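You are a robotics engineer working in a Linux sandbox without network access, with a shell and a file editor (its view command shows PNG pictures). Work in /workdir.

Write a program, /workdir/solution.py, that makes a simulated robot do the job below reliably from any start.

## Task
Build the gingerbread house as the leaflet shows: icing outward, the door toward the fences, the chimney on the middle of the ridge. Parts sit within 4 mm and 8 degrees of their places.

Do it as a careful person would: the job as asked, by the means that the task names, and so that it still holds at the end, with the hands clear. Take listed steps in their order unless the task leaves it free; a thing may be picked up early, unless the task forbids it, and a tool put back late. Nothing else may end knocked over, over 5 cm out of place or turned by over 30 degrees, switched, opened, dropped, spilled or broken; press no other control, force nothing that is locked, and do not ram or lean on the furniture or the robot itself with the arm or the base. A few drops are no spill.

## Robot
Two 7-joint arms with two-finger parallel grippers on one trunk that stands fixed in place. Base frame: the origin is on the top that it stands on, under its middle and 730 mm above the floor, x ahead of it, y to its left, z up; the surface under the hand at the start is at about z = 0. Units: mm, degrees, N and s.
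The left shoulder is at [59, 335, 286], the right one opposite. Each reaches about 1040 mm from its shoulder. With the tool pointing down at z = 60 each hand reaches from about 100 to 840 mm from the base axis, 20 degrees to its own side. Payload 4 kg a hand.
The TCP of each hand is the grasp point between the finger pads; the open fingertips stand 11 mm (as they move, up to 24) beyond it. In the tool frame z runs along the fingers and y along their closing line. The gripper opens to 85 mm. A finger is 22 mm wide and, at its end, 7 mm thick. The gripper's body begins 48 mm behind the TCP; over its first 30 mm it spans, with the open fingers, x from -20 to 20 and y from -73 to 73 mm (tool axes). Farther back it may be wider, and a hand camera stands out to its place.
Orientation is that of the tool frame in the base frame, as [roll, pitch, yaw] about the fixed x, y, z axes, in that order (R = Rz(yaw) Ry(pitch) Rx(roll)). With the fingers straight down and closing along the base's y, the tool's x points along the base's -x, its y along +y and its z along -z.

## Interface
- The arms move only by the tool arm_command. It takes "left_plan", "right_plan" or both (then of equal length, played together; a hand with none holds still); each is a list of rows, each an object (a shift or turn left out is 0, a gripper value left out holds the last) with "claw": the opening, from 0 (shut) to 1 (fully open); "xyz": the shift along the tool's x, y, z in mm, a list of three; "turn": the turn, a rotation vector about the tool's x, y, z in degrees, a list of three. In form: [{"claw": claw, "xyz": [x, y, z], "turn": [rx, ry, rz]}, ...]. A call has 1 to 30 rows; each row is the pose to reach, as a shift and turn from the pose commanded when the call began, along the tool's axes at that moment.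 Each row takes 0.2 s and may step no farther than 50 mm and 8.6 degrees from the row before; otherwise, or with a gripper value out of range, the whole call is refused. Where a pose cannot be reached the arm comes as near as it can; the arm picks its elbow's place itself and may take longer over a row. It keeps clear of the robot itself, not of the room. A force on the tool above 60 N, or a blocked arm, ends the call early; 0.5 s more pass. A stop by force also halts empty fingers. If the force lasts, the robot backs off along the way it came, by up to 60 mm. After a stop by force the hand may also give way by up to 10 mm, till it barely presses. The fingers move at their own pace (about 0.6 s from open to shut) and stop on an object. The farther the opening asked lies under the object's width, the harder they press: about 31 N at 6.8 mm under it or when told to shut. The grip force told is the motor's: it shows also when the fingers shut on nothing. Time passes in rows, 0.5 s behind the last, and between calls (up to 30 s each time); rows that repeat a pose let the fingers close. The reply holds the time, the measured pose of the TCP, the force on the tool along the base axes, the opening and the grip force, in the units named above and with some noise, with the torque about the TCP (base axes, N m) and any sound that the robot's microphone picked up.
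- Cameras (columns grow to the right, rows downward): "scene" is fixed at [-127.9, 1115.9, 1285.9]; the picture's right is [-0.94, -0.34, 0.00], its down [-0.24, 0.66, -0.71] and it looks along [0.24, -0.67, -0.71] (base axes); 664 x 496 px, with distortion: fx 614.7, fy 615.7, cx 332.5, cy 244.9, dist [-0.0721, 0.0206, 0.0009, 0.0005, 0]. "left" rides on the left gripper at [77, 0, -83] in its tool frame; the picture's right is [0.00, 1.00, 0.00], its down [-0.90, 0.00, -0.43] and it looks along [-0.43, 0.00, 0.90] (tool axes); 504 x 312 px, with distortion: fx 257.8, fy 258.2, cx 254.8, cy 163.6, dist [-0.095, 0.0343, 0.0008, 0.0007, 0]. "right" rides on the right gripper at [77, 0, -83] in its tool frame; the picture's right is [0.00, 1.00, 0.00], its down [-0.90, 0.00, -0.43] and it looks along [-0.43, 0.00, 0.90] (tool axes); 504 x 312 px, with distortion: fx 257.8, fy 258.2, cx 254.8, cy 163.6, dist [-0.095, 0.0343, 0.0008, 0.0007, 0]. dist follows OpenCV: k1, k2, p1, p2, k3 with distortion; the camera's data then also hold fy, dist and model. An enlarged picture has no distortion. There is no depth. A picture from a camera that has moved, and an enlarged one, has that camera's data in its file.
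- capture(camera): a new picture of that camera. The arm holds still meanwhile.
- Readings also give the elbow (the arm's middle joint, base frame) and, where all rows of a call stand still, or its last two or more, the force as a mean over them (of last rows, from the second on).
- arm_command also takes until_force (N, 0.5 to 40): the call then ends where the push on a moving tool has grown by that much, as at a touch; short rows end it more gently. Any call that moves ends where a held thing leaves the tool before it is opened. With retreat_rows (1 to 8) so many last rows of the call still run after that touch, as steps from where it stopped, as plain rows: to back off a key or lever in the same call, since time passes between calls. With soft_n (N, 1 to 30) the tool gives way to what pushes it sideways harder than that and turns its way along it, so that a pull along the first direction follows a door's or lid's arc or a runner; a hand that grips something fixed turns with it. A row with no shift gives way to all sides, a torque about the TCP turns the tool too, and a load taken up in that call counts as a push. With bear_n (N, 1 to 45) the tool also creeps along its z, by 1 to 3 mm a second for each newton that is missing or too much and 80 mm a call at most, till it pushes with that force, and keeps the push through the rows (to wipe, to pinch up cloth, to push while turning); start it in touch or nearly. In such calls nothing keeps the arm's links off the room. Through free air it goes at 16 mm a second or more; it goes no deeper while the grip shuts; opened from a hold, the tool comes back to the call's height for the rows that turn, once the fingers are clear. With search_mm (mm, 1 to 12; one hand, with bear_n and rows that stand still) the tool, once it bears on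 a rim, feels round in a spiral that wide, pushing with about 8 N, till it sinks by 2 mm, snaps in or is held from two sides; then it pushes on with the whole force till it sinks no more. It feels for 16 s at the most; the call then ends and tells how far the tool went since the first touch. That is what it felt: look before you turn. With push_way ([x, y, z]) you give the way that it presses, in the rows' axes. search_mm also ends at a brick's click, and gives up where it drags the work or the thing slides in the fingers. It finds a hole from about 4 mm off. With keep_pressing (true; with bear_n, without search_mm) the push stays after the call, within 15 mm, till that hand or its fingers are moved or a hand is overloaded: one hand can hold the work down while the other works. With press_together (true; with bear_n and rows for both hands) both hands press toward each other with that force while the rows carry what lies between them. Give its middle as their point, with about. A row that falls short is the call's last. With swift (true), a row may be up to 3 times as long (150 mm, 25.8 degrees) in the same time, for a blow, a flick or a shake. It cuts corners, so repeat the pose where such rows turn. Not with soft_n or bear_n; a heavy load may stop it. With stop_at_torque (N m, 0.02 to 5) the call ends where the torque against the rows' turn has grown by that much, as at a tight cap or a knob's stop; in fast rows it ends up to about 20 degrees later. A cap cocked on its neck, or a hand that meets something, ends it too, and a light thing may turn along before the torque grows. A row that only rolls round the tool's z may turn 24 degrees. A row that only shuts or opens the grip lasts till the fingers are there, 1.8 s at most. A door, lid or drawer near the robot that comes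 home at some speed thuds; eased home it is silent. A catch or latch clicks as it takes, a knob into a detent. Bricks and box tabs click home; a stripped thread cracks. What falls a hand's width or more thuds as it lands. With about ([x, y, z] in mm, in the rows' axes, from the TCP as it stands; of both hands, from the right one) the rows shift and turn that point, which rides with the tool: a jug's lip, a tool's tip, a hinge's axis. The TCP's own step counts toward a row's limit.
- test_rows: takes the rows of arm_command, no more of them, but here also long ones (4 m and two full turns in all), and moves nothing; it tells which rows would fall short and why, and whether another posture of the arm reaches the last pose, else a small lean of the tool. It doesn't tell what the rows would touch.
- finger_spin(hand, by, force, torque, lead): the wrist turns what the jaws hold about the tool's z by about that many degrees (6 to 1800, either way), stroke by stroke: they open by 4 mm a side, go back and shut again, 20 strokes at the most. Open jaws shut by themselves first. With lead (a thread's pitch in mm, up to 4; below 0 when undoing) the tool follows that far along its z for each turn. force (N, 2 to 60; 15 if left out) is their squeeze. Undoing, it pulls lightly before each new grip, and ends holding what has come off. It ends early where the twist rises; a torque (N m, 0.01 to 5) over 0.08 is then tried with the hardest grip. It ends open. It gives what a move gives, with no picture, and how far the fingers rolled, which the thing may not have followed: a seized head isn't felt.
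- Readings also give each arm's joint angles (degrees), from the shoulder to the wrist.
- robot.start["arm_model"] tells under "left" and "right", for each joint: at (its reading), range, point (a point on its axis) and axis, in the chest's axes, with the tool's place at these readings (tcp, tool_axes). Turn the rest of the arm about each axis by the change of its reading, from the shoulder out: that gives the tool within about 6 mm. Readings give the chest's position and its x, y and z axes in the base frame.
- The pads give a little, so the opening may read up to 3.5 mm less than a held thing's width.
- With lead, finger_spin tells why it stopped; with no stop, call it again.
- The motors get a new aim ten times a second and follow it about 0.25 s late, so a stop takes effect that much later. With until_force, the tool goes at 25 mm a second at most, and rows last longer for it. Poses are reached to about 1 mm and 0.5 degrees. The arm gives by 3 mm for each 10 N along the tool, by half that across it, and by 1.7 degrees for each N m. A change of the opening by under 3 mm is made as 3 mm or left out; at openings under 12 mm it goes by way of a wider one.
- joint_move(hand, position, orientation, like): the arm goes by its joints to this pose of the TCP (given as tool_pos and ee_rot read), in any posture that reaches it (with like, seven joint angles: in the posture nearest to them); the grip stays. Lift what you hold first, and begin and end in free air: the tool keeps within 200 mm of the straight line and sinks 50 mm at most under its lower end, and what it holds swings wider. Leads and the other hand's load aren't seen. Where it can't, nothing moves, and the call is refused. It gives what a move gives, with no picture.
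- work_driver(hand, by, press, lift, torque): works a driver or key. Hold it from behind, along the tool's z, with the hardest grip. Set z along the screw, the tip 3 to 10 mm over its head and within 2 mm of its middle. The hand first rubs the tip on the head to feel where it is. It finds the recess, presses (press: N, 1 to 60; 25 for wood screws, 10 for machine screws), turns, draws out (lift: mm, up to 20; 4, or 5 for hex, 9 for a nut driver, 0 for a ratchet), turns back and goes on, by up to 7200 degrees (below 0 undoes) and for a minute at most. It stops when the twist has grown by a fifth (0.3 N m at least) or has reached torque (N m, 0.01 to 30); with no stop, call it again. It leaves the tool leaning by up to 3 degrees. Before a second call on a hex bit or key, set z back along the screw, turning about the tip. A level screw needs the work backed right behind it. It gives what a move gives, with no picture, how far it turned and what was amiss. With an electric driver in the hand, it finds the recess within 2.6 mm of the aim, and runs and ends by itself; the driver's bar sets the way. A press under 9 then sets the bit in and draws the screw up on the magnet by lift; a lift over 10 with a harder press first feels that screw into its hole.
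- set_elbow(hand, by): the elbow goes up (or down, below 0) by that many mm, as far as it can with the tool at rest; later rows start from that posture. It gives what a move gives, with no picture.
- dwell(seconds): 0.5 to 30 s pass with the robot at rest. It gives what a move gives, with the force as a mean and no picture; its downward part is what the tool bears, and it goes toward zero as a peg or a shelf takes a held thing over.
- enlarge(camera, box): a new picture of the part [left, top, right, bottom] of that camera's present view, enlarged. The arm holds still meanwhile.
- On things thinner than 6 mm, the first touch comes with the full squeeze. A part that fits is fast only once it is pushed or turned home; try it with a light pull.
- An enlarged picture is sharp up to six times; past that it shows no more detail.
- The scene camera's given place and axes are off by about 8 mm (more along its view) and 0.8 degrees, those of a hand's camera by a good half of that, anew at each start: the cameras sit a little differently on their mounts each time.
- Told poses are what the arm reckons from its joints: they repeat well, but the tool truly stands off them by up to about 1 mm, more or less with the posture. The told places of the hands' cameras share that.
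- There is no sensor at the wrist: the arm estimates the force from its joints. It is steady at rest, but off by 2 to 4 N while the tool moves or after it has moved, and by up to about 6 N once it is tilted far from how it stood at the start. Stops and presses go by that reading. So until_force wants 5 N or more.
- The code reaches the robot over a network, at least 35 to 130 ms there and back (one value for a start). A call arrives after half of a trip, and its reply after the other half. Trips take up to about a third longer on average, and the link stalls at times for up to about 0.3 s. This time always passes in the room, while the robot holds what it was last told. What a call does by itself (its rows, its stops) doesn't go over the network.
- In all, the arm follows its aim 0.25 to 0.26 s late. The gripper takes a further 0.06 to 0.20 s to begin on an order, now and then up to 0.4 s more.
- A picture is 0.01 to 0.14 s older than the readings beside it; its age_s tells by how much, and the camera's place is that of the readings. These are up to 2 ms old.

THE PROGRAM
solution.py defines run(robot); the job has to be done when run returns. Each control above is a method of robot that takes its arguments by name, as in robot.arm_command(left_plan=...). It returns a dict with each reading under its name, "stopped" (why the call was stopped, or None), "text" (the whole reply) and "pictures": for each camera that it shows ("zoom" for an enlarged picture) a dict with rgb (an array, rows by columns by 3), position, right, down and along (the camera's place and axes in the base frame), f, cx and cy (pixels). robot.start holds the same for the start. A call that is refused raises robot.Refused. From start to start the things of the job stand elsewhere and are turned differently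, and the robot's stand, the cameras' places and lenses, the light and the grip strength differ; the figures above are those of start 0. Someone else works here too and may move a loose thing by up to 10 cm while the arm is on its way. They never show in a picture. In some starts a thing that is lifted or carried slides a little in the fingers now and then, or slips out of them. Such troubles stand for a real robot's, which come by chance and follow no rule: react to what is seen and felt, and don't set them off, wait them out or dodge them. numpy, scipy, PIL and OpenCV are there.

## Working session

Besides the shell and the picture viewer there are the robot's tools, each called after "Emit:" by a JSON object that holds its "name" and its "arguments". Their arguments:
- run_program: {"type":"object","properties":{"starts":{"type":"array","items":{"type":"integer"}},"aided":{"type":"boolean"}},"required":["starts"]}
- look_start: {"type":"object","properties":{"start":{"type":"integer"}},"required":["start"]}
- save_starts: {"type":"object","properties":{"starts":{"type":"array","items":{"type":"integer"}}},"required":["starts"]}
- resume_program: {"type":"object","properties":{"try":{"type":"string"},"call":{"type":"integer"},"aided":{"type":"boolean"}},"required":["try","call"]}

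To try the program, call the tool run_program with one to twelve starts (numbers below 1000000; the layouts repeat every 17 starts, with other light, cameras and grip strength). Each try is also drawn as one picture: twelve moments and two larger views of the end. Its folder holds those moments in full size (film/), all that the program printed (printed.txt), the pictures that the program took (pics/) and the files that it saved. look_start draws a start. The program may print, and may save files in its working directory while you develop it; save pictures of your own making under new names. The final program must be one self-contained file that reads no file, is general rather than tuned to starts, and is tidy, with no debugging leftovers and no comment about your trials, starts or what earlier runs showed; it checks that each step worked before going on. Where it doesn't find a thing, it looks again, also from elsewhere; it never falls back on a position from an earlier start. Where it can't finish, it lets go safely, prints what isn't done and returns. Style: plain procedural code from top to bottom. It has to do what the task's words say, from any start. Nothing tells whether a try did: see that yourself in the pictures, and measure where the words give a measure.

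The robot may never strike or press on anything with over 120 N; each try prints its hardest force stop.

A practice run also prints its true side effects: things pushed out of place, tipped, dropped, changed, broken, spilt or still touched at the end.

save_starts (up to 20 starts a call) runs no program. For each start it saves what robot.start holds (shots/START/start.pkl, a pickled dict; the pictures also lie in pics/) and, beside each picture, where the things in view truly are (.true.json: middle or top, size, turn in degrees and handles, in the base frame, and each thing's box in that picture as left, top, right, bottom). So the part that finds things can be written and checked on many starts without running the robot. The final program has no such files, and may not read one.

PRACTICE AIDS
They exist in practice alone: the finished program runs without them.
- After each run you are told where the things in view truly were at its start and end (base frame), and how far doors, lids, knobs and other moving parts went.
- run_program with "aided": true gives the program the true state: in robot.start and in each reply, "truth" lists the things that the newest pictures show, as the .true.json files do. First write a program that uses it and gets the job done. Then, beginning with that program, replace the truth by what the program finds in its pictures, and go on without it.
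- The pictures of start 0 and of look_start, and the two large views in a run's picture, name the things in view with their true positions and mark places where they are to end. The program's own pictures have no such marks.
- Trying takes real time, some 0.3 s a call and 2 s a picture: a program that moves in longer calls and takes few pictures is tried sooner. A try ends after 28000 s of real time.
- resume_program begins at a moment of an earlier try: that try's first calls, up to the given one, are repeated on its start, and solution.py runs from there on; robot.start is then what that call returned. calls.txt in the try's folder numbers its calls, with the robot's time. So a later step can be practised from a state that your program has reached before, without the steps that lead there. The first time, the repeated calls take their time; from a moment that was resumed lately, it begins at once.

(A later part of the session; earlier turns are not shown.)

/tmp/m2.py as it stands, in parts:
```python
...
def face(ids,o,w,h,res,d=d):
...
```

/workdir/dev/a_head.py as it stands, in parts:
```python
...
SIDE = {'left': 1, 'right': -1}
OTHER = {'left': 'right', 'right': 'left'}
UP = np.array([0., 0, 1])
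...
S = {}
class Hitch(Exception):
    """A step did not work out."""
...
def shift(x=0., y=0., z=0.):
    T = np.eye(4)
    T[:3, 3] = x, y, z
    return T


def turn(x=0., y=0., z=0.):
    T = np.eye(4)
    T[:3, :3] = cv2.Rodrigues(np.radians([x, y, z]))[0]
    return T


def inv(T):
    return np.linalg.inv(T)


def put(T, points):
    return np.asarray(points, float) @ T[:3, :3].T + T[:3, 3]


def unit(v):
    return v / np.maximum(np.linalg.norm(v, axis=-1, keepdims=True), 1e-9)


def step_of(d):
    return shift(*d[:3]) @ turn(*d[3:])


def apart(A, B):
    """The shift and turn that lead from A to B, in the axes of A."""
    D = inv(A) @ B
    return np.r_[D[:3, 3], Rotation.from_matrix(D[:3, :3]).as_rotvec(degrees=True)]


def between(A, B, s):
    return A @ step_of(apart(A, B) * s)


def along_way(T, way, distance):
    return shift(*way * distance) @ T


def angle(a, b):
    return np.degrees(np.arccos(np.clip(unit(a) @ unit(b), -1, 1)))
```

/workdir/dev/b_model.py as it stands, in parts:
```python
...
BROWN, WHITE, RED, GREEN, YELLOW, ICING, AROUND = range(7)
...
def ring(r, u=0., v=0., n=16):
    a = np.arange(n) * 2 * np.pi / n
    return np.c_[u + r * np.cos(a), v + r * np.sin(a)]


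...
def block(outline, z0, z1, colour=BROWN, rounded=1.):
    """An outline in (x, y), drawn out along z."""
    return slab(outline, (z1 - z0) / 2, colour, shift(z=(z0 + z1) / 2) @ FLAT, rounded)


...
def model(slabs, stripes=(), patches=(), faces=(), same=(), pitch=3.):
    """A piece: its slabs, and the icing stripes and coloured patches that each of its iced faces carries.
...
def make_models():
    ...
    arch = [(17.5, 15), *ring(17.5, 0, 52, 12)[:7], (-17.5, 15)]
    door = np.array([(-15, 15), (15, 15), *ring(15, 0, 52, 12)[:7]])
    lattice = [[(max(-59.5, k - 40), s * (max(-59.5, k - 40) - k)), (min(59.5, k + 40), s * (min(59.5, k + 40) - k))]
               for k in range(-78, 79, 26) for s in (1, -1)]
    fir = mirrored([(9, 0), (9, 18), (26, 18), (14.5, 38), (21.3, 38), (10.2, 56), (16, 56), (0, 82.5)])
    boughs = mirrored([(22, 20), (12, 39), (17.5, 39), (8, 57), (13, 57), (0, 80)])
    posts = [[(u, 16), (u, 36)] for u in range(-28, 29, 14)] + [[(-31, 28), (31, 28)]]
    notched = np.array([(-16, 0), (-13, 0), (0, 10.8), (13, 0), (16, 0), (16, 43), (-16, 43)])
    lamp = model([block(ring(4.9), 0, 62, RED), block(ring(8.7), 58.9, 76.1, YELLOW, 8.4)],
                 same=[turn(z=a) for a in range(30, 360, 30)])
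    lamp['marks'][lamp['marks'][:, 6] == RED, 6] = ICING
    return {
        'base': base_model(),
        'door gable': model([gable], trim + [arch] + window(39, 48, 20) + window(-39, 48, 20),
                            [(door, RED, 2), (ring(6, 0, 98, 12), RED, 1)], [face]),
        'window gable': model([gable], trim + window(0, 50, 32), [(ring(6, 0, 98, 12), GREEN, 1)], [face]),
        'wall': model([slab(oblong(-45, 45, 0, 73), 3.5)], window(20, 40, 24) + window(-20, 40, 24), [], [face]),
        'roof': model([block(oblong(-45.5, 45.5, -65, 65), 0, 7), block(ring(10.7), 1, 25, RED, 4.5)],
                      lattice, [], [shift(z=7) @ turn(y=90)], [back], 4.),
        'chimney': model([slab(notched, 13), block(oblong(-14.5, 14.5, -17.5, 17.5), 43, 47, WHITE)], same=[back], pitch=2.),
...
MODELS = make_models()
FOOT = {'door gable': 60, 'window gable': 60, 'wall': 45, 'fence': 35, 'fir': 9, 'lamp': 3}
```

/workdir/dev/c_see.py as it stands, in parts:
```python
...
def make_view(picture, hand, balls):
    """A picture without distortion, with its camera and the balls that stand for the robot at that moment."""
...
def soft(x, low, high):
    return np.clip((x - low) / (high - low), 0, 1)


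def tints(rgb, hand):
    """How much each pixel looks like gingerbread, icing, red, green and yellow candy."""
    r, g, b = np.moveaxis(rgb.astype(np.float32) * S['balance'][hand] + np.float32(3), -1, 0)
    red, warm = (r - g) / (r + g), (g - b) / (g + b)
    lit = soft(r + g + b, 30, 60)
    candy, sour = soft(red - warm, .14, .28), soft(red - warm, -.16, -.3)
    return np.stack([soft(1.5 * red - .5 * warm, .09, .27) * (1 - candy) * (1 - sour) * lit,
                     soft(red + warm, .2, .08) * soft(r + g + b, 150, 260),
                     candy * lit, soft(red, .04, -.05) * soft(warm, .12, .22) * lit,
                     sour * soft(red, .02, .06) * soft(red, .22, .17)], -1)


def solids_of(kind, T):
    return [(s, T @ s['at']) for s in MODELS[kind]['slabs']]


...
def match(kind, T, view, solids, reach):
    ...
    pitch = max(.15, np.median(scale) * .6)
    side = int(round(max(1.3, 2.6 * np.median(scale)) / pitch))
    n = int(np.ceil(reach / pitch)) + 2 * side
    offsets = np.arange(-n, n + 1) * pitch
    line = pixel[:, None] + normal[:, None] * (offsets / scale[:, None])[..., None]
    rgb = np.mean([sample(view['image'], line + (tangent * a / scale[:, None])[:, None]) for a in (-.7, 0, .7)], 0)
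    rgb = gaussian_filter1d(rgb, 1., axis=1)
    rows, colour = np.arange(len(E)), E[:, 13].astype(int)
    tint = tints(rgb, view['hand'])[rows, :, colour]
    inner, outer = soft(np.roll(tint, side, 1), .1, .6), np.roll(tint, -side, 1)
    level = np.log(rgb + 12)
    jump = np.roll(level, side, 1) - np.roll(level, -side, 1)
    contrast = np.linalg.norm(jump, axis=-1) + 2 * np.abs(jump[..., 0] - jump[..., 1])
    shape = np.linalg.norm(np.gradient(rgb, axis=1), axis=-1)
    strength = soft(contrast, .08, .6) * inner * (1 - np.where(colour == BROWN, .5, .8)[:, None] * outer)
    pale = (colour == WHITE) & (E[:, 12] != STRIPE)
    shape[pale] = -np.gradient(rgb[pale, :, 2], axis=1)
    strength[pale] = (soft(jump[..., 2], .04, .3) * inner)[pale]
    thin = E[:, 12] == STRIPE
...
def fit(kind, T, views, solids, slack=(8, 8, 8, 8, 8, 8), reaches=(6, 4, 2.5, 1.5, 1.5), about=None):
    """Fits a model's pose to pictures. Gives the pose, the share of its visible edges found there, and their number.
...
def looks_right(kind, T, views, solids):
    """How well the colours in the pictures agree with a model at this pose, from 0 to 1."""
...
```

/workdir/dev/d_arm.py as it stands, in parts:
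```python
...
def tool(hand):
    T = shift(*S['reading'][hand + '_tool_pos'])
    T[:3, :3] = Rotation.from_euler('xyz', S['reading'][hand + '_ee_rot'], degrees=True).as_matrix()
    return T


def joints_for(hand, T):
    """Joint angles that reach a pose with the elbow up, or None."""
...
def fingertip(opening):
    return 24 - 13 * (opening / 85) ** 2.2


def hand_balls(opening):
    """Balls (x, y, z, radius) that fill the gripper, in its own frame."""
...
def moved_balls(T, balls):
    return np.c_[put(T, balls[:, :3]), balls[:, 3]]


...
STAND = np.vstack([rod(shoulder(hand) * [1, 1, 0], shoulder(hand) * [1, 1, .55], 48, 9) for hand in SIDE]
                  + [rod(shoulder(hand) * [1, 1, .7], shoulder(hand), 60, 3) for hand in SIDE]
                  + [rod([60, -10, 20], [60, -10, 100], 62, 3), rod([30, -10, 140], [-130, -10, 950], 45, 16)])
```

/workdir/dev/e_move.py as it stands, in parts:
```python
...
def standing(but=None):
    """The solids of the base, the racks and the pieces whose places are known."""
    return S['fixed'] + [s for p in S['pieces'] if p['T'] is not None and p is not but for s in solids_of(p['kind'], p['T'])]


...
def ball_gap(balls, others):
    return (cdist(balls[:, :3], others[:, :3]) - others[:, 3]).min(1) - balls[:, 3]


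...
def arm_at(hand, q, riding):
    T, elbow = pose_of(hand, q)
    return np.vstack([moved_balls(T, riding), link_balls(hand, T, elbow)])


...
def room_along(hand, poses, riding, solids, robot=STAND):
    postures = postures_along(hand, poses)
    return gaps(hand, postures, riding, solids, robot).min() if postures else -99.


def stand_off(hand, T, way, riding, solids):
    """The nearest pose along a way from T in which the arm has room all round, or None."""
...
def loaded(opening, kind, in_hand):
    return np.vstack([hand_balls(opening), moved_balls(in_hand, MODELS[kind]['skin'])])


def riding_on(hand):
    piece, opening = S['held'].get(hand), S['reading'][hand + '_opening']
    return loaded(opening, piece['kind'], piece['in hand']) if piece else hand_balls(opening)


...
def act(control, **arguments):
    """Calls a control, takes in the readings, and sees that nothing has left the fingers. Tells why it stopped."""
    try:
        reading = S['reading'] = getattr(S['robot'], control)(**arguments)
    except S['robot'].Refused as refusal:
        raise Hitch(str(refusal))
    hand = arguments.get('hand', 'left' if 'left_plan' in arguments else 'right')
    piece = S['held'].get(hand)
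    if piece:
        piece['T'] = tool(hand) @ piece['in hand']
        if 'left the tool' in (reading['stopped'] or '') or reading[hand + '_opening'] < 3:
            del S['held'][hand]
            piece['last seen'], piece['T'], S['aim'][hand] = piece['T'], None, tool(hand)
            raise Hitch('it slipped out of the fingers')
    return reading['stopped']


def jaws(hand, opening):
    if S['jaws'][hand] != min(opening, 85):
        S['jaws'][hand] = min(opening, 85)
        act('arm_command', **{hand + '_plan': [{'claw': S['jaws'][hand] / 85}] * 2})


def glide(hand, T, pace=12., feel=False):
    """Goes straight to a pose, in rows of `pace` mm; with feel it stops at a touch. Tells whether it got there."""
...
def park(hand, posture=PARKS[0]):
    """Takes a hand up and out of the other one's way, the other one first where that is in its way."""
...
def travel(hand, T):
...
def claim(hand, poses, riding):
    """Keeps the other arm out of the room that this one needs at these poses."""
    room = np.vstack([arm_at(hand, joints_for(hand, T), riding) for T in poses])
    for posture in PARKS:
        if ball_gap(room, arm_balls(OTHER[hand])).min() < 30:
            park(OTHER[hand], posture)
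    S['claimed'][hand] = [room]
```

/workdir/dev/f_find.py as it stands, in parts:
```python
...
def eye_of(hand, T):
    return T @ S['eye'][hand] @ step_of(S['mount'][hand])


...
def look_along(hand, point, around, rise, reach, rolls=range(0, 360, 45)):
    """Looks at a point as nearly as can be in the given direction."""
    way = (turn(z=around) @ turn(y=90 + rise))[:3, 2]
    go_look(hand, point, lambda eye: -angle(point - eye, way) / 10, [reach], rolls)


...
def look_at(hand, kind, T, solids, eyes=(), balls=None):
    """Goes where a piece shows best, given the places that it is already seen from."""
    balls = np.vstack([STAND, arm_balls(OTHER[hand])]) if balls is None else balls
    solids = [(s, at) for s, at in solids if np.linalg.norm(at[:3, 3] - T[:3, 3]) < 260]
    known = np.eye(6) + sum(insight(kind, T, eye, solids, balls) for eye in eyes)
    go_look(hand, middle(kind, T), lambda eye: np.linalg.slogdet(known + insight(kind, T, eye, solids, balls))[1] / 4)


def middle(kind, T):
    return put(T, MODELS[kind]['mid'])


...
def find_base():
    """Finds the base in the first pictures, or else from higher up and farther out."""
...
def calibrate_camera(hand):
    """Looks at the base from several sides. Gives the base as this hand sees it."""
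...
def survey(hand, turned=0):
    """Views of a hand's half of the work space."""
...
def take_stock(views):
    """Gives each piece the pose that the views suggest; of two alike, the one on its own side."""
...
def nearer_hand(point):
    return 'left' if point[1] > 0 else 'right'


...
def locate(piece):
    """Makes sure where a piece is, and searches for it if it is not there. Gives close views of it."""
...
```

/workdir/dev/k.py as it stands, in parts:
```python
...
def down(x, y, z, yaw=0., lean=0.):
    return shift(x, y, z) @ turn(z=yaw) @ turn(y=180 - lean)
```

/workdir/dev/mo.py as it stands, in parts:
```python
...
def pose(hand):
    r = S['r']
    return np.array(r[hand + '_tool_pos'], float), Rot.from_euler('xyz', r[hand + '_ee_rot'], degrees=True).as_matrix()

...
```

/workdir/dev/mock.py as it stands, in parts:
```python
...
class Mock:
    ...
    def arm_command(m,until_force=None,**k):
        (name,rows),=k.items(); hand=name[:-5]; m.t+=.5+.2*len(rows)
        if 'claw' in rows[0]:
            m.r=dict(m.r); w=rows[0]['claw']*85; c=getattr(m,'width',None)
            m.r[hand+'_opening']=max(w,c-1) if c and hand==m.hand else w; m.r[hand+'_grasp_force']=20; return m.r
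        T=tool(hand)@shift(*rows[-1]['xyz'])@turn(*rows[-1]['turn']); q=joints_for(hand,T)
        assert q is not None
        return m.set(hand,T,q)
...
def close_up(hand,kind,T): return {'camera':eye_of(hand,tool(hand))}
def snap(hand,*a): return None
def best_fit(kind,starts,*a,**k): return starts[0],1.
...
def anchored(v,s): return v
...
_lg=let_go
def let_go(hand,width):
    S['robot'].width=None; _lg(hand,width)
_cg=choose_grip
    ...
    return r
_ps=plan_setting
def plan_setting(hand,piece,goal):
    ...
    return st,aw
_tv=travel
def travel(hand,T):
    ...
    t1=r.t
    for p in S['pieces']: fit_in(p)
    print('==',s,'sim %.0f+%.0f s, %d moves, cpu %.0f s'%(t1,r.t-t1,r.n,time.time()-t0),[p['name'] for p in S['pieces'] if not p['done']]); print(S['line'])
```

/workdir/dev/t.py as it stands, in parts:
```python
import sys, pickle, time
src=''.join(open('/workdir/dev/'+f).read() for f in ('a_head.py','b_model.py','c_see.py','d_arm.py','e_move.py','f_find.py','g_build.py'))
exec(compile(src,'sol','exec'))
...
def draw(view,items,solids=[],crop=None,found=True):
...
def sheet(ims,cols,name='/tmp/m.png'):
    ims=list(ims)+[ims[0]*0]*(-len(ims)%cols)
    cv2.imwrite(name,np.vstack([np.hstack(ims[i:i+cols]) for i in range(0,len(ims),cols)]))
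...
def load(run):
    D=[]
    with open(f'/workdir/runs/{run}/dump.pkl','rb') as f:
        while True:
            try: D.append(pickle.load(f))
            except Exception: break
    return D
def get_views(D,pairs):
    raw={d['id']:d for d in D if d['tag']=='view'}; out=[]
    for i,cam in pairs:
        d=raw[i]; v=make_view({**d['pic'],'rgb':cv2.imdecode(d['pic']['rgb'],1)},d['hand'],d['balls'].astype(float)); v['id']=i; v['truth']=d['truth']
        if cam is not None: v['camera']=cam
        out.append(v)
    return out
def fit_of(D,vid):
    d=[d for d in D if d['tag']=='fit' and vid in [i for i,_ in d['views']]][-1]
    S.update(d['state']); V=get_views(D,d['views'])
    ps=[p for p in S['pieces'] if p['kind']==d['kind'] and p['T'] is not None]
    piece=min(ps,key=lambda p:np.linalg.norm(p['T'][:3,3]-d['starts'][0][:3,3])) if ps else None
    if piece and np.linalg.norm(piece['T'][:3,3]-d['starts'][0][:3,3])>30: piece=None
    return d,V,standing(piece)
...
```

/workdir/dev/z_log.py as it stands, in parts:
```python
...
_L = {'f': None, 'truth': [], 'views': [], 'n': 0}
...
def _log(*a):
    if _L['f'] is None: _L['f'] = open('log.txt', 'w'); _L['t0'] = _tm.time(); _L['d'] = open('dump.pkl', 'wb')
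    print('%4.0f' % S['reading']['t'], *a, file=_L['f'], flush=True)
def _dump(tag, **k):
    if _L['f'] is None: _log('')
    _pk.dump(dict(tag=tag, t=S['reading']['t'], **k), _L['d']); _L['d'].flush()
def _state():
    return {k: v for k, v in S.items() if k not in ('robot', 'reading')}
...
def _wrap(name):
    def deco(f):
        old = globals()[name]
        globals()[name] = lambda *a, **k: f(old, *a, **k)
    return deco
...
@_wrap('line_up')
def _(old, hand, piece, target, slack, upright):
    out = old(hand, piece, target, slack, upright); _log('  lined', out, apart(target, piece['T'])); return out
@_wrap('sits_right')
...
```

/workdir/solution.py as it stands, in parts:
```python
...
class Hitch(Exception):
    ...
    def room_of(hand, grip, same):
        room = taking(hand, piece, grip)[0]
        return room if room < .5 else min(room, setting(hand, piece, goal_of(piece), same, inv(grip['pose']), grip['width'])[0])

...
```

```bash
cd /workdir/dev; python3 - <<'E'
s=open('b_model.py').read()
s=s.replace('''    lamp = model([block(ring(4.9), 0, 62, RED), block(ring(8.7), 58.9, 76.1, YELLOW, 8.4)],
                 same=[turn(z=a) for a in range(30, 360, 30)])
    lamp['marks'][lamp['marks'][:, 6] == RED, 6] = ICING
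''','''    lamp = model([block(ring(4.75), 0, 62, RED), block(ring(8.6), 59, 76, YELLOW, 8.3)],
                 same=[turn(z=a) for a in range(30, 360, 30)], pitch=1.5)
    lamp['marks'][lamp['marks'][:, 6] == RED, 6] = ICING
    height = lamp['edges'][:, 2]
    between_rings = np.abs(height % 8.86 - 4.1) < 1.5
    lamp['edges'] = lamp['edges'][between_rings | (height < 3) | (height > 62)]
''')
open('b_model.py','w').write(s)
s=open('c_see.py').read()
s=s.replace("soft(red, .22, .17)]","soft(red, .32, .2)]")
s=s.replace('''    tint = tints(rgb, view['hand'])[rows, :, colour]
    inner, outer = soft(np.roll(tint, side, 1), .1, .6), np.roll(tint, -side, 1)
''','''    every = tints(rgb, view['hand'])
    tint, shaded = every[rows, :, colour], .4 * every[..., BROWN] * (colour == RED)[:, None]
    inner, outer = soft(np.roll(tint + shaded, side, 1), .1, .6), np.roll(tint, -side, 1)
''')
open('c_see.py','w').write(s)
E
python3 - <<'E'
exec(open('/workdir/dev/t.py').read())
ims=[]
for run in ('013_start4','013_start1'):
    D=load(run)
    d=[d for d in D if d['tag']=='fit' and d['kind']=='lamp'][-1]; vid=d['views'][0][0]
    d,V,sol=fit_of(D,vid); V+=get_views(D,[(vid+1,None),(vid+2,None)])
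    for v in V:
        T,sh,n=fit('lamp',d['T'],[v],sol,(2,2,2,2,2,2),(4,2.5,1.5)); print(run,v['id'],'%.2f'%sh,n,middle('lamp',T),'%.2f'%looks_right('lamp',T,[v],sol))
        ims.append(draw(v,[('lamp',T)],sol,400))
    T,sh,n=fit('lamp',d['T'],V,sol,(3,)*6,(2.5,1.5,1.5)); print(sh,T[:3,3],T[:3,2])
sheet(ims,3)
E
```

```text
013_start4 93 0.80 34 [ 267.36 -385.16   50.07] 0.99
013_start4 94 0.65 37 [ 267.25 -385.78   49.79] 0.93
013_start4 95 0.80 38 [ 267.69 -385.21   49.62] 0.53
0.729227512070976 [ 268.29 -385.76   11.58] [-0.01  0.02  1.  ]
013_start1 93 0.94 34 [ 265.36 -387.21   48.61] 1.00
013_start1 94 0.81 37 [ 265.49 -386.44   49.11] 0.90
013_start1 95 0.87 38 [ 265.7  -386.53   48.51] 0.57
0.8436872869618653 [ 264.42 -387.     10.81] [ 0.04 -0.    1.  ]
```

View /tmp/m.png

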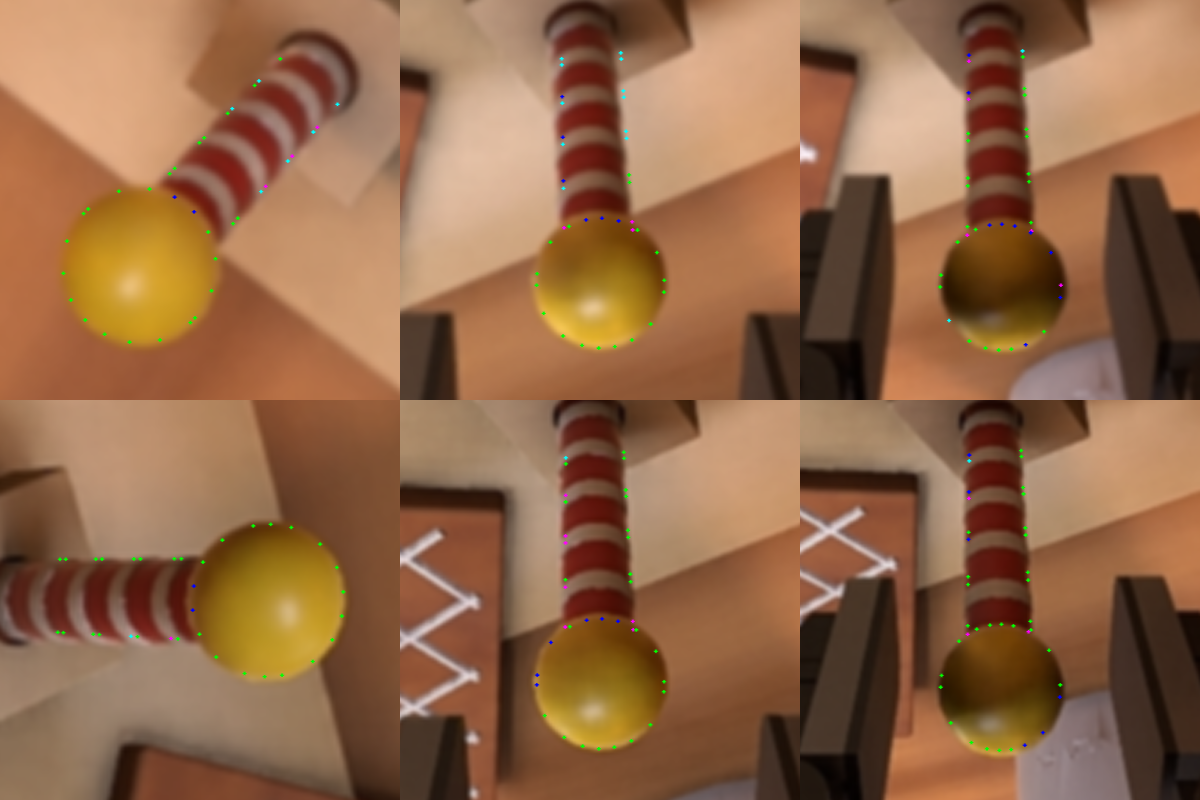

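```bash
cd /workdir/dev; cp g_build.py g_build_v1.txt; cat > g_build.py <<'E'


# ---------------------------------------------------------------- grips and ways

def grips(point, yaws, leans, depth, width, cost=0., top=np.eye(4)):
    """Grips from a piece's top whose fingertips end `depth` beyond a point; at yaw 0 they close along its y."""
    return [dict(pose=shift(*point) @ top @ turn(z=yaw) @ turn(y=180 + lean) @ shift(z=depth - fingertip(width)),
                 width=width, cost=cost + abs(lean) / 20) for yaw in yaws for lean in leans]


def face_grips(z, depth, aside=0):
    """Grips on the faces of a standing plate, in its middle and to either side of that."""
    return [g for y in {0, aside, -aside} for g in grips((0, y, z), FACES, SLIGHT, depth, 7, abs(y) / 8)]


def edge_grips(y, z, yaw, width):
    """Grips on the edges of a plate that lies on either face."""
    return [g for side, mirror, lean in product((1, -1), (1, -1) if y else [1], (0, 15, -15))
            for g in grips((-2 * side, y * mirror, z), (yaw * mirror * side, yaw * mirror * side + 180), [lean],
                           -abs(lean) / 7, width, 3, turn(y=90 * side))]


FACES, ENDS, ROUND = (90, 270), (0, 180), range(0, 360, 30)
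SLIGHT, STEEP, BELOW = (0, 15, -15, 30, -30), (0, 20, -20, 45, -45, 60, -60), (70, -70, 90, -90, 110, -110, 180)
GABLE = face_grips(103, 19)
GRIPS = {
    'door gable': GABLE,
    'window gable': GABLE,
    'wall': face_grips(52, 19, 14) + edge_grips(25, 36.5, 90, 73),
    'roof': grips((0, 0, 16), ROUND, [0], 6.5, 21) + grips((0, 0, 17), ROUND, [20, -20], 3.5, 21, 4),
    'chimney': (grips((0, 0, 31), FACES, STEEP, 10, 28.5) + grips((0, 0, 31), ENDS, STEEP, 10, 34.5, .5)
                + grips((0, 0, 39), FACES, STEEP, 8, 28.5, 2) + grips((0, 0, 39), ENDS, STEEP, 8, 34.5, 2.5)
                + grips((0, 0, 14), FACES, BELOW, 8, 26) + grips((0, 0, 14), ENDS, BELOW, 6, 32)),
    'fir': face_grips(60, 19) + edge_grips(0, 4, 0, 18),
    'lamp': grips((0, 0, 67.5), ROUND, STEEP[:5], 12, 17) + grips((0, 0, 30), ROUND, (90, -90), 3.5, 9.5),
    'fence': face_grips(32, 12, 12) + grips((0, 0, 30), ENDS, SLIGHT, 10, 70, 2.5) + edge_grips(22, 20, 90, 40) + edge_grips(0, 14, 0, 70),
}

# The last poses on the way into place, as shifts and turns from it. A wall goes down between the gables at a slant.
SLOT = [(0, 0, 18, 0, 0, 0), (0, 0, 0, 0, 0, 0)]
WAYS = {'wall': [(0, 0, 20, 0, 0, 25), *SLOT], 'roof': [(-2.5, 0, 4, 0, 0, 0), (-.5, 0, .4, 0, 0, 0)],
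        'chimney': [(0, 0, 7, 0, 0, 0), (0, 0, .5, 0, 0, 0)]}
NUDGES = [(0, 0), (1, 0), (-1, 0), (0, 1.1), (0, -1.1), (1.8, .8), (-1.8, -.8)]


def goal_of(piece):
    return S['base'] @ piece['goal']


def way_in(piece):
    return [goal_of(piece) @ step_of(d) for d in WAYS.get(piece['kind'], SLOT)]


def taking(hand, piece, grip):
    """The room for taking a piece with a grip, and the tool's poses before, at and after that."""
    at, solids, wide = piece['T'] @ grip['pose'], standing(piece), hand_balls(min(grip['width'] + 16, 85))
    up = piece['T'][:3, 2] if piece['T'][2, 2] > .9 and piece['kind'] in FOOT else UP
    before = stand_off(hand, at, -at[:3, 2], wide, standing())
    after = before is not None and stand_off(hand, at, up, loaded(grip['width'], piece['kind'], inv(grip['pose'])), solids)
    if before is None or after is None:
        return -99., None
    room = min(room_along(hand, [before, at], wide, solids), room_along(hand, [at, after], hand_balls(grip['width']), solids))
    return room, [before, at, after]


def setting(hand, piece, way, in_hand, width):
    """The room for setting a held piece down along a way, and the tool's poses over it, on it and after it."""
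    kind, solids, wide = piece['kind'], standing(piece), hand_balls(min(width + 12, 85))
    poses = [T @ inv(in_hand) for T in way]
    hover = stand_off(hand, poses[0], UP, loaded(width, kind, in_hand), solids)
    away = stand_off(hand, poses[-1], -poses[-1][:3, 2], wide, solids + solids_of(kind, way[-1]))
    if hover is None or away is None:
        return -99., None
    room = min(room_along(hand, [hover, *poses], hand_balls(width), solids), room_along(hand, [poses[-1], away], wide, solids))
    return room, [hover, *poses, away]


def roomiest(options, room_of):
    """Of options that begin with a cost, the one with the most room (8 mm are enough) less its cost."""
    best, score = None, -np.inf
    for option in sorted(options, key=lambda o: o[0]):
        if 8 - option[0] <= score:
            break
        room = room_of(*option[1:])
        if room > .5 and min(room, 8) - option[0] > score:
            best, score = option[1:], min(room, 8) - option[0]
    return best


def best_way_round(hand, piece, way, in_hand, width):
    """Of the like ways round in which a held piece may be set down, the best as a pose in the hand; or None."""
    now, options = np.array(S['reading'][hand + '_joint angles']), []
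    for same in MODELS[piece['kind']]['same']:
        q = joints_for(hand, way[-1] @ inv(in_hand @ same))
        options += [(np.abs(q - now).max() / 150, in_hand @ same)] if q is not None else []
    best = roomiest(options, lambda held: setting(hand, piece, way, held, width)[0])
    return best and best[0]


def swept(T, opening, back):
    return np.vstack([moved_balls(T @ shift(z=-d), hand_balls(min(opening, 85))) for d in np.arange(0, back + 1, 6)])


def meeting(hand, piece, in_hand, width):
    """A grip with which the other hand can take a held piece over and set it down, and where that can be; or None."""
    other, kind, solids, options = OTHER[hand], piece['kind'], standing(piece), []
    holding, leaving = swept(inv(in_hand), width, 0), swept(inv(in_hand), width + 12, 48)
    for grip in GRIPS[kind]:
        gap = min(ball_gap(holding, swept(grip['pose'], grip['width'] + 12, 48)).min(),
                  ball_gap(leaving, swept(grip['pose'], grip['width'], 0)).min())
        options += [(grip['cost'] - min(gap, 12) / 2, grip)] if gap > 3 else []
    spots = np.random.default_rng(1).uniform([-130, -240, 70], [60, 240, 280], (3000, 3))
    poses = [S['base'] @ shift(*spot) @ turn(*turned) @ shift(*-MODELS[kind]['mid'])
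             for spot, turned in zip(spots, Rotation.random(len(spots), 1).as_rotvec(degrees=True))]
    poses = [(T, q) for T in poses for q in [joints_for(hand, T @ inv(in_hand))] if q is not None]
    for _, grip in sorted(options, key=lambda o: o[0]):
        if best_way_round(other, piece, way_in(piece), inv(grip['pose']), grip['width']) is None:
            continue
        both = [(T, q, r) for T, q in poses for r in [joints_for(other, T @ grip['pose'])] if r is not None]
        for T, q, r in sorted(both, key=lambda b: b[0][2, 3] / 2 + np.abs(b[1][4:]).sum() / 3 + np.abs(b[2][4:]).sum() / 3):
            giver, taker = T @ inv(in_hand), T @ grip['pose']
            rooms = (room_along(hand, [giver, giver @ shift(z=-60)], loaded(width, kind, in_hand), solids),
                     room_along(other, [taker, taker @ shift(z=-60)], hand_balls(85), solids),
                     ball_gap(arm_at(hand, q, hand_balls(width)[-8:]), arm_at(other, r, hand_balls(width)[-8:])).min())
            if min(rooms) > 25:
                return grip, T
    return None


def choose_grip(piece):
    """The hand and grip that take a piece to its place, or else to where the other hand can take it over; or None."""
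    firsts, options = [], []
    for hand, grip in product(SIDE, GRIPS[piece['kind']]):
        q = joints_for(hand, piece['T'] @ grip['pose'])
        if q is None:
            continue
        cost = grip['cost'] + (hand != nearer_hand(piece['T'][:3, 3]))
        firsts.append((cost + max(q[1], 30) / 20 + abs(q[6]) / 150, hand, grip))
        for same in MODELS[piece['kind']]['same']:
            r = joints_for(hand, goal_of(piece) @ same @ grip['pose'])
            if r is not None:
                options.append((cost + np.abs(q - r).max() / 150 + max(q[1], r[1], 30) / 20, hand, grip, inv(same @ grip['pose'])))

    def direct(hand, grip, in_hand):
        room = taking(hand, piece, grip)[0]
        return room if room < .5 else min(room, setting(hand, piece, way_in(piece), in_hand, grip['width'])[0])

    def handed_over(hand, grip):
        room = taking(hand, piece, grip)[0]
        return room if room > .5 and meeting(hand, piece, inv(grip['pose']), grip['width']) else -99.

    best = roomiest(options, direct) or roomiest(firsts, handed_over)
    return best and best[:2]


# ---------------------------------------------------------------- handling

def squeeze(hand, width):
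    """Grips just hard enough to carry a piece, since gingerbread dents. Tells whether the fingers met it."""
    enough, unders = (2, (1, 1, 1.2, 1.4, 1.7, 2.2, 3)) if width < 10 else (5, (3, 3.5, 4, 5, 6))
    for under in unders:
        jaws(hand, width - under)
        if S['reading'][hand + '_grasp_force'] > enough:
            return S['reading'][hand + '_opening'] < width + 3
        jaws(hand, width + 8)
    return False


def hold(hand, piece, width):
    piece.update({'in hand': inv(tool(hand)) @ piece['T'], 'width': width, 'opening': S['reading'][hand + '_opening']})
    S['held'][hand] = piece


def let_go(hand, width):
    S['held'].pop(hand, None)
    jaws(hand, width + 4)
    jaws(hand, width + 12)


def still_there(hand, piece, views):
    """Sees from where the hand is that a piece has not been moved, and refines its pose."""
    kind, T, solids = piece['kind'], piece['T'], standing(piece)
    view = close_up(hand, kind, T)
    seen, share, count = fit(kind, T, [view], solids, (2, 2, 2, 2, 2, 2), (4, 2.5, 1.5))
    if count > 15 and (share < .3 or np.linalg.norm(middle(kind, seen) - middle(kind, T)) > 5):
        return False
    views.append(view)
    piece['T'] = fit(kind, T, views, solids, (3, 3, 3, 3, 3, 3), (2.5, 1.5, 1.5))[0]
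    return True


def close_in(hand, at):
    """Moves the open fingers onto the line of a grip and then along it. Tells whether they got there."""
    glide(hand, at @ shift(z=apart(at, S['aim'][hand])[2]))
    return glide(hand, at, 4, True) or np.linalg.norm(apart(at, tool(hand))[:3]) < 2.5


def pick(piece):
    """Finds a piece, takes it and lifts it clear. Gives the hand that holds it."""
    views = locate(piece)
    choice = choose_grip(piece)
    if not choice:
        raise Hitch('there is no room to take it')
    hand, grip = choice
    before, at, after = taking(hand, piece, grip)[1]
    jaws(hand, grip['width'] + 16)
    claim(hand, [before, at, after], riding_on(hand))
    travel(hand, before)
    if not still_there(hand, piece, views):
        raise Hitch('it has been moved')
    if not (close_in(hand, piece['T'] @ grip['pose']) and still_there(hand, piece, views) and squeeze(hand, grip['width'])):
        jaws(hand, grip['width'] + 16)
        glide(hand, before)
        raise Hitch('the fingers missed it')
    hold(hand, piece, grip['width'])
    piece['taken from'] = piece['T']
    glide(hand, shift(*after[:3, 3] - at[:3, 3]) @ S['aim'][hand], 6)
    return hand


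def watch(piece):
    """Views of a piece from both hands, tied to the base."""
    return [anchored(close_up(hand, piece['kind'], piece['T']), standing()) for hand in SIDE]


def measure_held(hand, piece):
    """Measures how a piece sits in the fingers; it may have slid or swung in them, and it is squashed a little."""
    T, squash = tool(hand), np.diag([1, 1 - .005 * S['reading'][hand + '_grasp_force'], 1, 1])
    slips = [(slide, swing) for swing in (0, 9, -9, 20, -20, 35, -35) for slide in (0, 8, 16)]
    starts = [shift(z=-slide) @ T @ turn(y=swing) @ squash @ piece['in hand'] for slide, swing in slips]
    seen, sure = best_fit(piece['kind'], starts, watch(piece), standing(piece), (4, 1, 5, 1, 8, 1), T)
    if sure < .35:
        raise Hitch('it cannot be made out in the fingers')
    piece['in hand'] = step_of(apart(T @ squash, seen))
    piece['T'] = T @ piece['in hand']


def present(hand, piece, poses, watched):
    """Carries a piece to the first of some poses of the tool, brings the other camera up, and measures the piece."""
    claim(hand, poses, riding_on(hand))
    travel(hand, poses[0])
    jaws(OTHER[hand], 85)
    hiding = np.vstack([STAND, arm_at(hand, joints_for(hand, watched), hand_balls(piece['width']))])
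    look_at(OTHER[hand], piece['kind'], watched @ piece['in hand'], standing(piece), [eye_of(hand, watched)[:3, 3]], hiding)
    measure_held(hand, piece)


def hand_over(hand, piece):
    """Passes a piece to the other hand, which can set it down. Gives that hand."""
    other, found = OTHER[hand], meeting(hand, piece, piece['in hand'], piece['width'])
    if not found:
        raise Hitch('there is no way to set it down')
    grip, offered = found[0], found[1] @ inv(piece['in hand'])
    present(hand, piece, [offered], offered)
    S['claimed'][hand] = []
    before = piece['T'] @ grip['pose'] @ shift(z=-60)
    jaws(other, grip['width'] + 12)
    travel(other, before)
    measure_held(hand, piece)
    if not (close_in(other, piece['T'] @ grip['pose']) and squeeze(other, grip['width'])):
        jaws(other, grip['width'] + 12)
        glide(other, before)
        raise Hitch('the other hand missed it')
    let_go(hand, piece['width'])
    hold(other, piece, grip['width'])
    glide(hand, S['aim'][hand] @ shift(z=-60), 6)
    measure_held(other, piece)
    return other


def line_up(hand, piece, target, slack):
    """Brings a held piece to a pose by sight, if it can to within slack (mm across, mm along, degrees)."""
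    for _ in range(3):
        T = target @ inv(piece['in hand'])
        if np.linalg.norm(apart(target, piece['T'])[3:]) < .5:
            T = shift(*tool(hand)[:3, 3] - S['aim'][hand][:3, 3] + target[:3, 3] - piece['T'][:3, 3]) @ S['aim'][hand]
        free = glide(hand, T, 4, True)
        measure_held(hand, piece)
        d = apart(target, piece['T'])
        misses = np.array([np.linalg.norm(d[:2]), abs(d[2]), np.linalg.norm(d[3:])]) - slack
        if misses.max() < 0 or not free:
            break
    return misses.max() < 1.5


def sink(hand, piece, above, goal):
    """Lowers a piece that is lined up above its goal, into a slot in two goes. Tells whether it got down."""
    out = unit(above[:3, 3] - goal[:3, 3])

    def height():
        return (piece['T'][:3, 3] - goal[:3, 3]) @ out

    for level in (9.5, 0) if height() > 14 else [0]:
        glide(hand, along_way(S['aim'][hand], out, level - height()), 2, True)
        measure_held(hand, piece)
        if height() > level + 2:
            return False
    return True


def place(hand, piece, way):
    """Carries a piece over the start of a way and sets it down along that, while the other hand's camera watches."""
    in_hand = best_way_round(hand, piece, way, piece['in hand'], piece['width'])
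    if in_hand is None:
        raise Hitch('there is no room to set it down')
    piece['in hand'], piece['T'] = in_hand, tool(hand) @ in_hand
    poses = setting(hand, piece, way, in_hand, piece['width'])[1]
    present(hand, piece, poses, poses[-3])
    room, poses = setting(hand, piece, way, piece['in hand'], piece['width'])
    if room < -1:
        raise Hitch('it has turned too far in the fingers')
    way_back = [poses[0]]
    glide(hand, poses[0])
    for T in way[:-2]:
        if not line_up(hand, piece, T, (1.5, 3, 2)):
            break
        way_back.append(S['aim'][hand])
    else:
        for nudge in NUDGES:
            if not line_up(hand, piece, way[-2] @ shift(*nudge), (.7, 1.2, .9)):
                break
            above = S['aim'][hand]
            if sink(hand, piece, *way[-2:]):
                let_go(hand, piece['width'])
                glide(hand, S['aim'][hand] @ shift(z=apart(*poses[-2:])[2]), 6)
                return
            glide(hand, above, 4)
            measure_held(hand, piece)
    for T in way_back[::-1]:
        glide(hand, T, 4)
    raise Hitch('it does not go in')


def put_back(hand, piece):
    """Lets go of a piece where it was taken from, or else on what lies under it."""
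    try:
        place(hand, piece, [shift(z=height) @ piece['taken from'] for height in (18, .5)])
    except Hitch:
        start, drop = S['aim'][hand], 0
        while room_along(hand, [shift(z=-drop - 2) @ start], riding_on(hand), standing(piece)) > 0:
            drop += 2
        glide(hand, shift(z=-drop) @ start, 6, True)
        let_go(hand, piece['width'])
        glide(hand, S['aim'][hand] @ shift(z=-50), 6)


def off_place(piece):
    """How far a piece is from its place, in mm and degrees."""
    kind, goal = piece['kind'], goal_of(piece)
    turned = min(np.linalg.norm(apart(goal @ same, piece['T'])[3:]) for same in MODELS[kind]['same'])
    return (np.linalg.norm(middle(kind, goal) - middle(kind, piece['T'])),
            angle(goal[:3, 2], piece['T'][:3, 2]) if kind == 'lamp' else turned)


def sits_right(piece, views):
    """Measures a piece that has been set down, which may have tipped since."""
    starts = [piece['T'] @ turn(x, y) for x, y in ((0, 0), (0, 10), (0, -10), (10, 0), (-10, 0))]
    piece['T'], sure = best_fit(piece['kind'], starts, views, standing(piece), (3, 3, 3, 8, 8, 4))
    distance, turned = off_place(piece)
    return sure > .35 and distance < 3.2 and turned < 6


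# ---------------------------------------------------------------- the job

def make_pieces():
    """The pieces in the leaflet's order, with their places on the base."""
    sides = (('left', 1), ('right', -1))
    rows = [('door gable', 'door gable', shift(-15.1, 0, -14)),
            ('window gable', 'window gable', shift(85, 0, -14) @ turn(z=180))]
    rows += [(name + ' wall', 'wall', shift(35, 56.5 * s, -14) @ turn(z=-90 * s)) for name, s in sides]
    rows += [(name + ' roof', 'roof', shift(35, 35.6 * s, 84) @ turn(x=-40 * s) @ turn(z=90 * s)) for name, s in sides]
    rows += [('chimney', 'chimney', shift(35, 0, 112.5))]
    rows += [(name + ' fir', 'fir', shift(-50, 98 * s, -14)) for name, s in sides]
    rows += [('lamp', 'lamp', shift(-53, 40, -14))]
    rows += [(name + ' fence', 'fence', shift(-87, 55 * s, -14)) for name, s in sides]
    return [{'name': name, 'kind': kind, 'goal': goal, 'T': None, 'last seen': goal, 'done': False} for name, kind, goal in rows]


def begin(robot):
    S.clear()
    S.update(robot=robot, reading=robot.start, pieces=make_pieces(), fixed=[], held={})
    S['aim'] = {hand: tool(hand) for hand in SIDE}
    S['jaws'] = {hand: 85 for hand in SIDE}
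    S['claimed'] = {hand: [] for hand in SIDE}
    S['mount'] = {hand: np.zeros(6) for hand in SIDE}
    S['balance'] = {hand: np.ones(3, np.float32) for hand in SIDE}
    S['eye'] = {hand: inv(tool(hand)) @ make_view(robot.start['pictures'][hand], hand, STAND)['told'] for hand in SIDE}


def get_bearings():
    S['base'] = find_base()
    S['fixed'] = solids_of('base', S['base'])
    S['unseen'] = True
    bases, views = [], []
    for hand in ('right', 'left'):
        park(OTHER[hand])
        bases.append(calibrate_camera(hand))
        views += survey(hand)
    S['base'] = between(*bases, .5)
    S['fixed'] = solids_of('base', S['base'])
    S['unseen'] = False
    take_stock(views)


def fit_in(piece):
    """Brings a piece to its place, trying again from wherever it is when a step fails."""
    for _ in range(6):
        try:
            hand = next(iter(S['held']), None) or pick(piece)
            if best_way_round(hand, piece, way_in(piece), piece['in hand'], piece['width']) is None:
                hand = hand_over(hand, piece)
            place(hand, piece, way_in(piece))
            piece['done'] = sits_right(piece, watch(piece))
        except Hitch as hitch:
            print('%s: %s' % (piece['name'], hitch))
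        S['claimed'] = {hand: [] for hand in SIDE}
        if piece['done']:
            return
    raise Hitch('giving up at the ' + piece['name'])


def inspect():
    """Looks at the house from all round; pieces that no longer sit right count as not done."""
    views, centre = [], put(S['base'], [0, 0, 50])
    for hand in SIDE:
        park(OTHER[hand])
        jaws(hand, 85)
        for around, rise in ((-35, 45), (-115, 35)):
            look_along(hand, centre, around * SIDE[hand], rise, 340)
            views.append(anchored(snap(hand, centre, 125), standing()))
    for piece in S['pieces']:
        piece['done'] = piece['done'] and sits_right(piece, views)


def run(robot):
    begin(robot)
    try:
        get_bearings()
        for stage in (S['pieces'][:4], S['pieces']):
            for _ in range(3):
                for piece in stage:
                    if not piece['done']:
                        fit_in(piece)
                inspect()
                if all(piece['done'] for piece in stage):
                    break
    except Hitch as hitch:
        print(hitch)
    try:
        for hand, piece in list(S['held'].items()):
            put_back(hand, piece)
        for hand in SIDE if 'base' in S else []:
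            park(hand)
    except Hitch as hitch:
        print(hitch)
    undone = [p['name'] for p in S['pieces'] if not p['done']]
    print('Not done: ' + ', '.join(undone) if undone else 'The house is built.')
E
python3 - <<'E'
s=open('/workdir/dev/e_move.py').read()
a=s.index("    hand = arguments.get('hand'"); b=s.index("def jaws")
s=s[:a]+'''    for hand, piece in list(S['held'].items()):
        piece['T'] = tool(hand) @ piece['in hand']
        slack = reading[hand + '_grasp_force'] < 1 and reading[hand + '_opening'] < piece['opening'] - .2
        if slack or 'left the tool' in (reading['stopped'] or ''):
            del S['held'][hand]
            piece['last seen'], piece['T'], S['aim'] = piece['T'], None, {h: tool(h) for h in SIDE}
            raise Hitch('it slipped out of the fingers')
    return reading['stopped']


'''+s[b:]
open('/workdir/dev/e_move.py','w').write(s)
s=open('/workdir/dev/mock.py').read()
a=s.index("_ps=plan_setting"); b=s.index("_tv=travel")
s=s[:a]+'''_pl=place
def place(hand,piece,way):
    _pl(hand,piece,way); S['line']+='/%.0f;'%setting(hand,piece,way,piece['in hand'],piece['width'])[0]
_ho=hand_over
def hand_over(hand,piece):
    g,T=meeting(hand,piece,piece['in hand'],piece['width']); S['line']+=' HANDOVER at %s w%d lean%.0f'%(middle(piece['kind'],T).round(),g['width'],angle(g['pose'][:3,2],-UP)); return _ho(hand,piece)
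'''+s[b:]
s=s.replace("for p in S['pieces']: fit_in(p)","for p in S['pieces']: fit_in(p)\n    inspect()").replace("S['robot'].width=None; _lg(hand,width)","S['robot'].width=None if S['robot'].hand==hand else S['robot'].width; _lg(hand,width)").replace("max(w,c-1)","max(w,c-.1)")
open('/workdir/dev/mock.py','w').write(s)
s=open('/workdir/dev/z_log.py').read()
s=s.replace('''def _(old, hand, piece, target, slack, upright):
    out = old(hand, piece, target, slack, upright); _log('  lined', out, apart(target, piece['T'])); return out''','''def _(old, hand, piece, target, slack):
    out = old(hand, piece, target, slack); _log('  lined', out, apart(target, piece['T'])); return out
@_wrap('sink')
def _(old, hand, piece, above, goal):
    out = old(hand, piece, above, goal); _log('  sink', piece['name'], out, apart(goal, piece['T']), S['reading'][hand + '_grasp_force']); return out
@_wrap('hand_over')
def _(old, hand, piece):
    _log('  HANDOVER', piece['name'], 'call', _L['n']); return old(hand, piece)
@_wrap('inspect')
def _(old):
    _log('== inspect call', _L['n']); _dump('piece', name='inspect', call=_L['n'], state=_state()); return old()''')
open('/workdir/dev/z_log.py','w').write(s)
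E
(timeout 550 python3 mock.py 0 5 > /tmp/a.txt 2>&1 & timeout 550 python3 mock.py 10 16 > /tmp/b.txt 2>&1; wait); cat /tmp/a.txt /tmp/b.txt | cut -c1-900
```

```text
right roof: no free place to look from
right roof: no free place to look from
right roof: no free place to look from
right roof: no free place to look from
right roof: no free place to look from
right roof: no free place to look from
Traceback (most recent call last):
  File "/workdir/dev/mock.py", line 81, in <module>
    for p in S['pieces']: fit_in(p)
                          ~~~~~~^^^
  File "sol", line 1515, in fit_in
Hitch: giving up at the right roof
right roof: no free place to look from
right roof: no free place to look from
right roof: no free place to look from
right roof: no free place to look from
right roof: no free place to look from
right roof: no free place to look from
Traceback (most recent call last):
  File "/workdir/dev/mock.py", line 81, in <module>
    for p in S['pieces']: fit_in(p)
                          ~~~~~~^^^
  File "sol", line 1515, in fit_in
Hitch: giving up at the right roof
```

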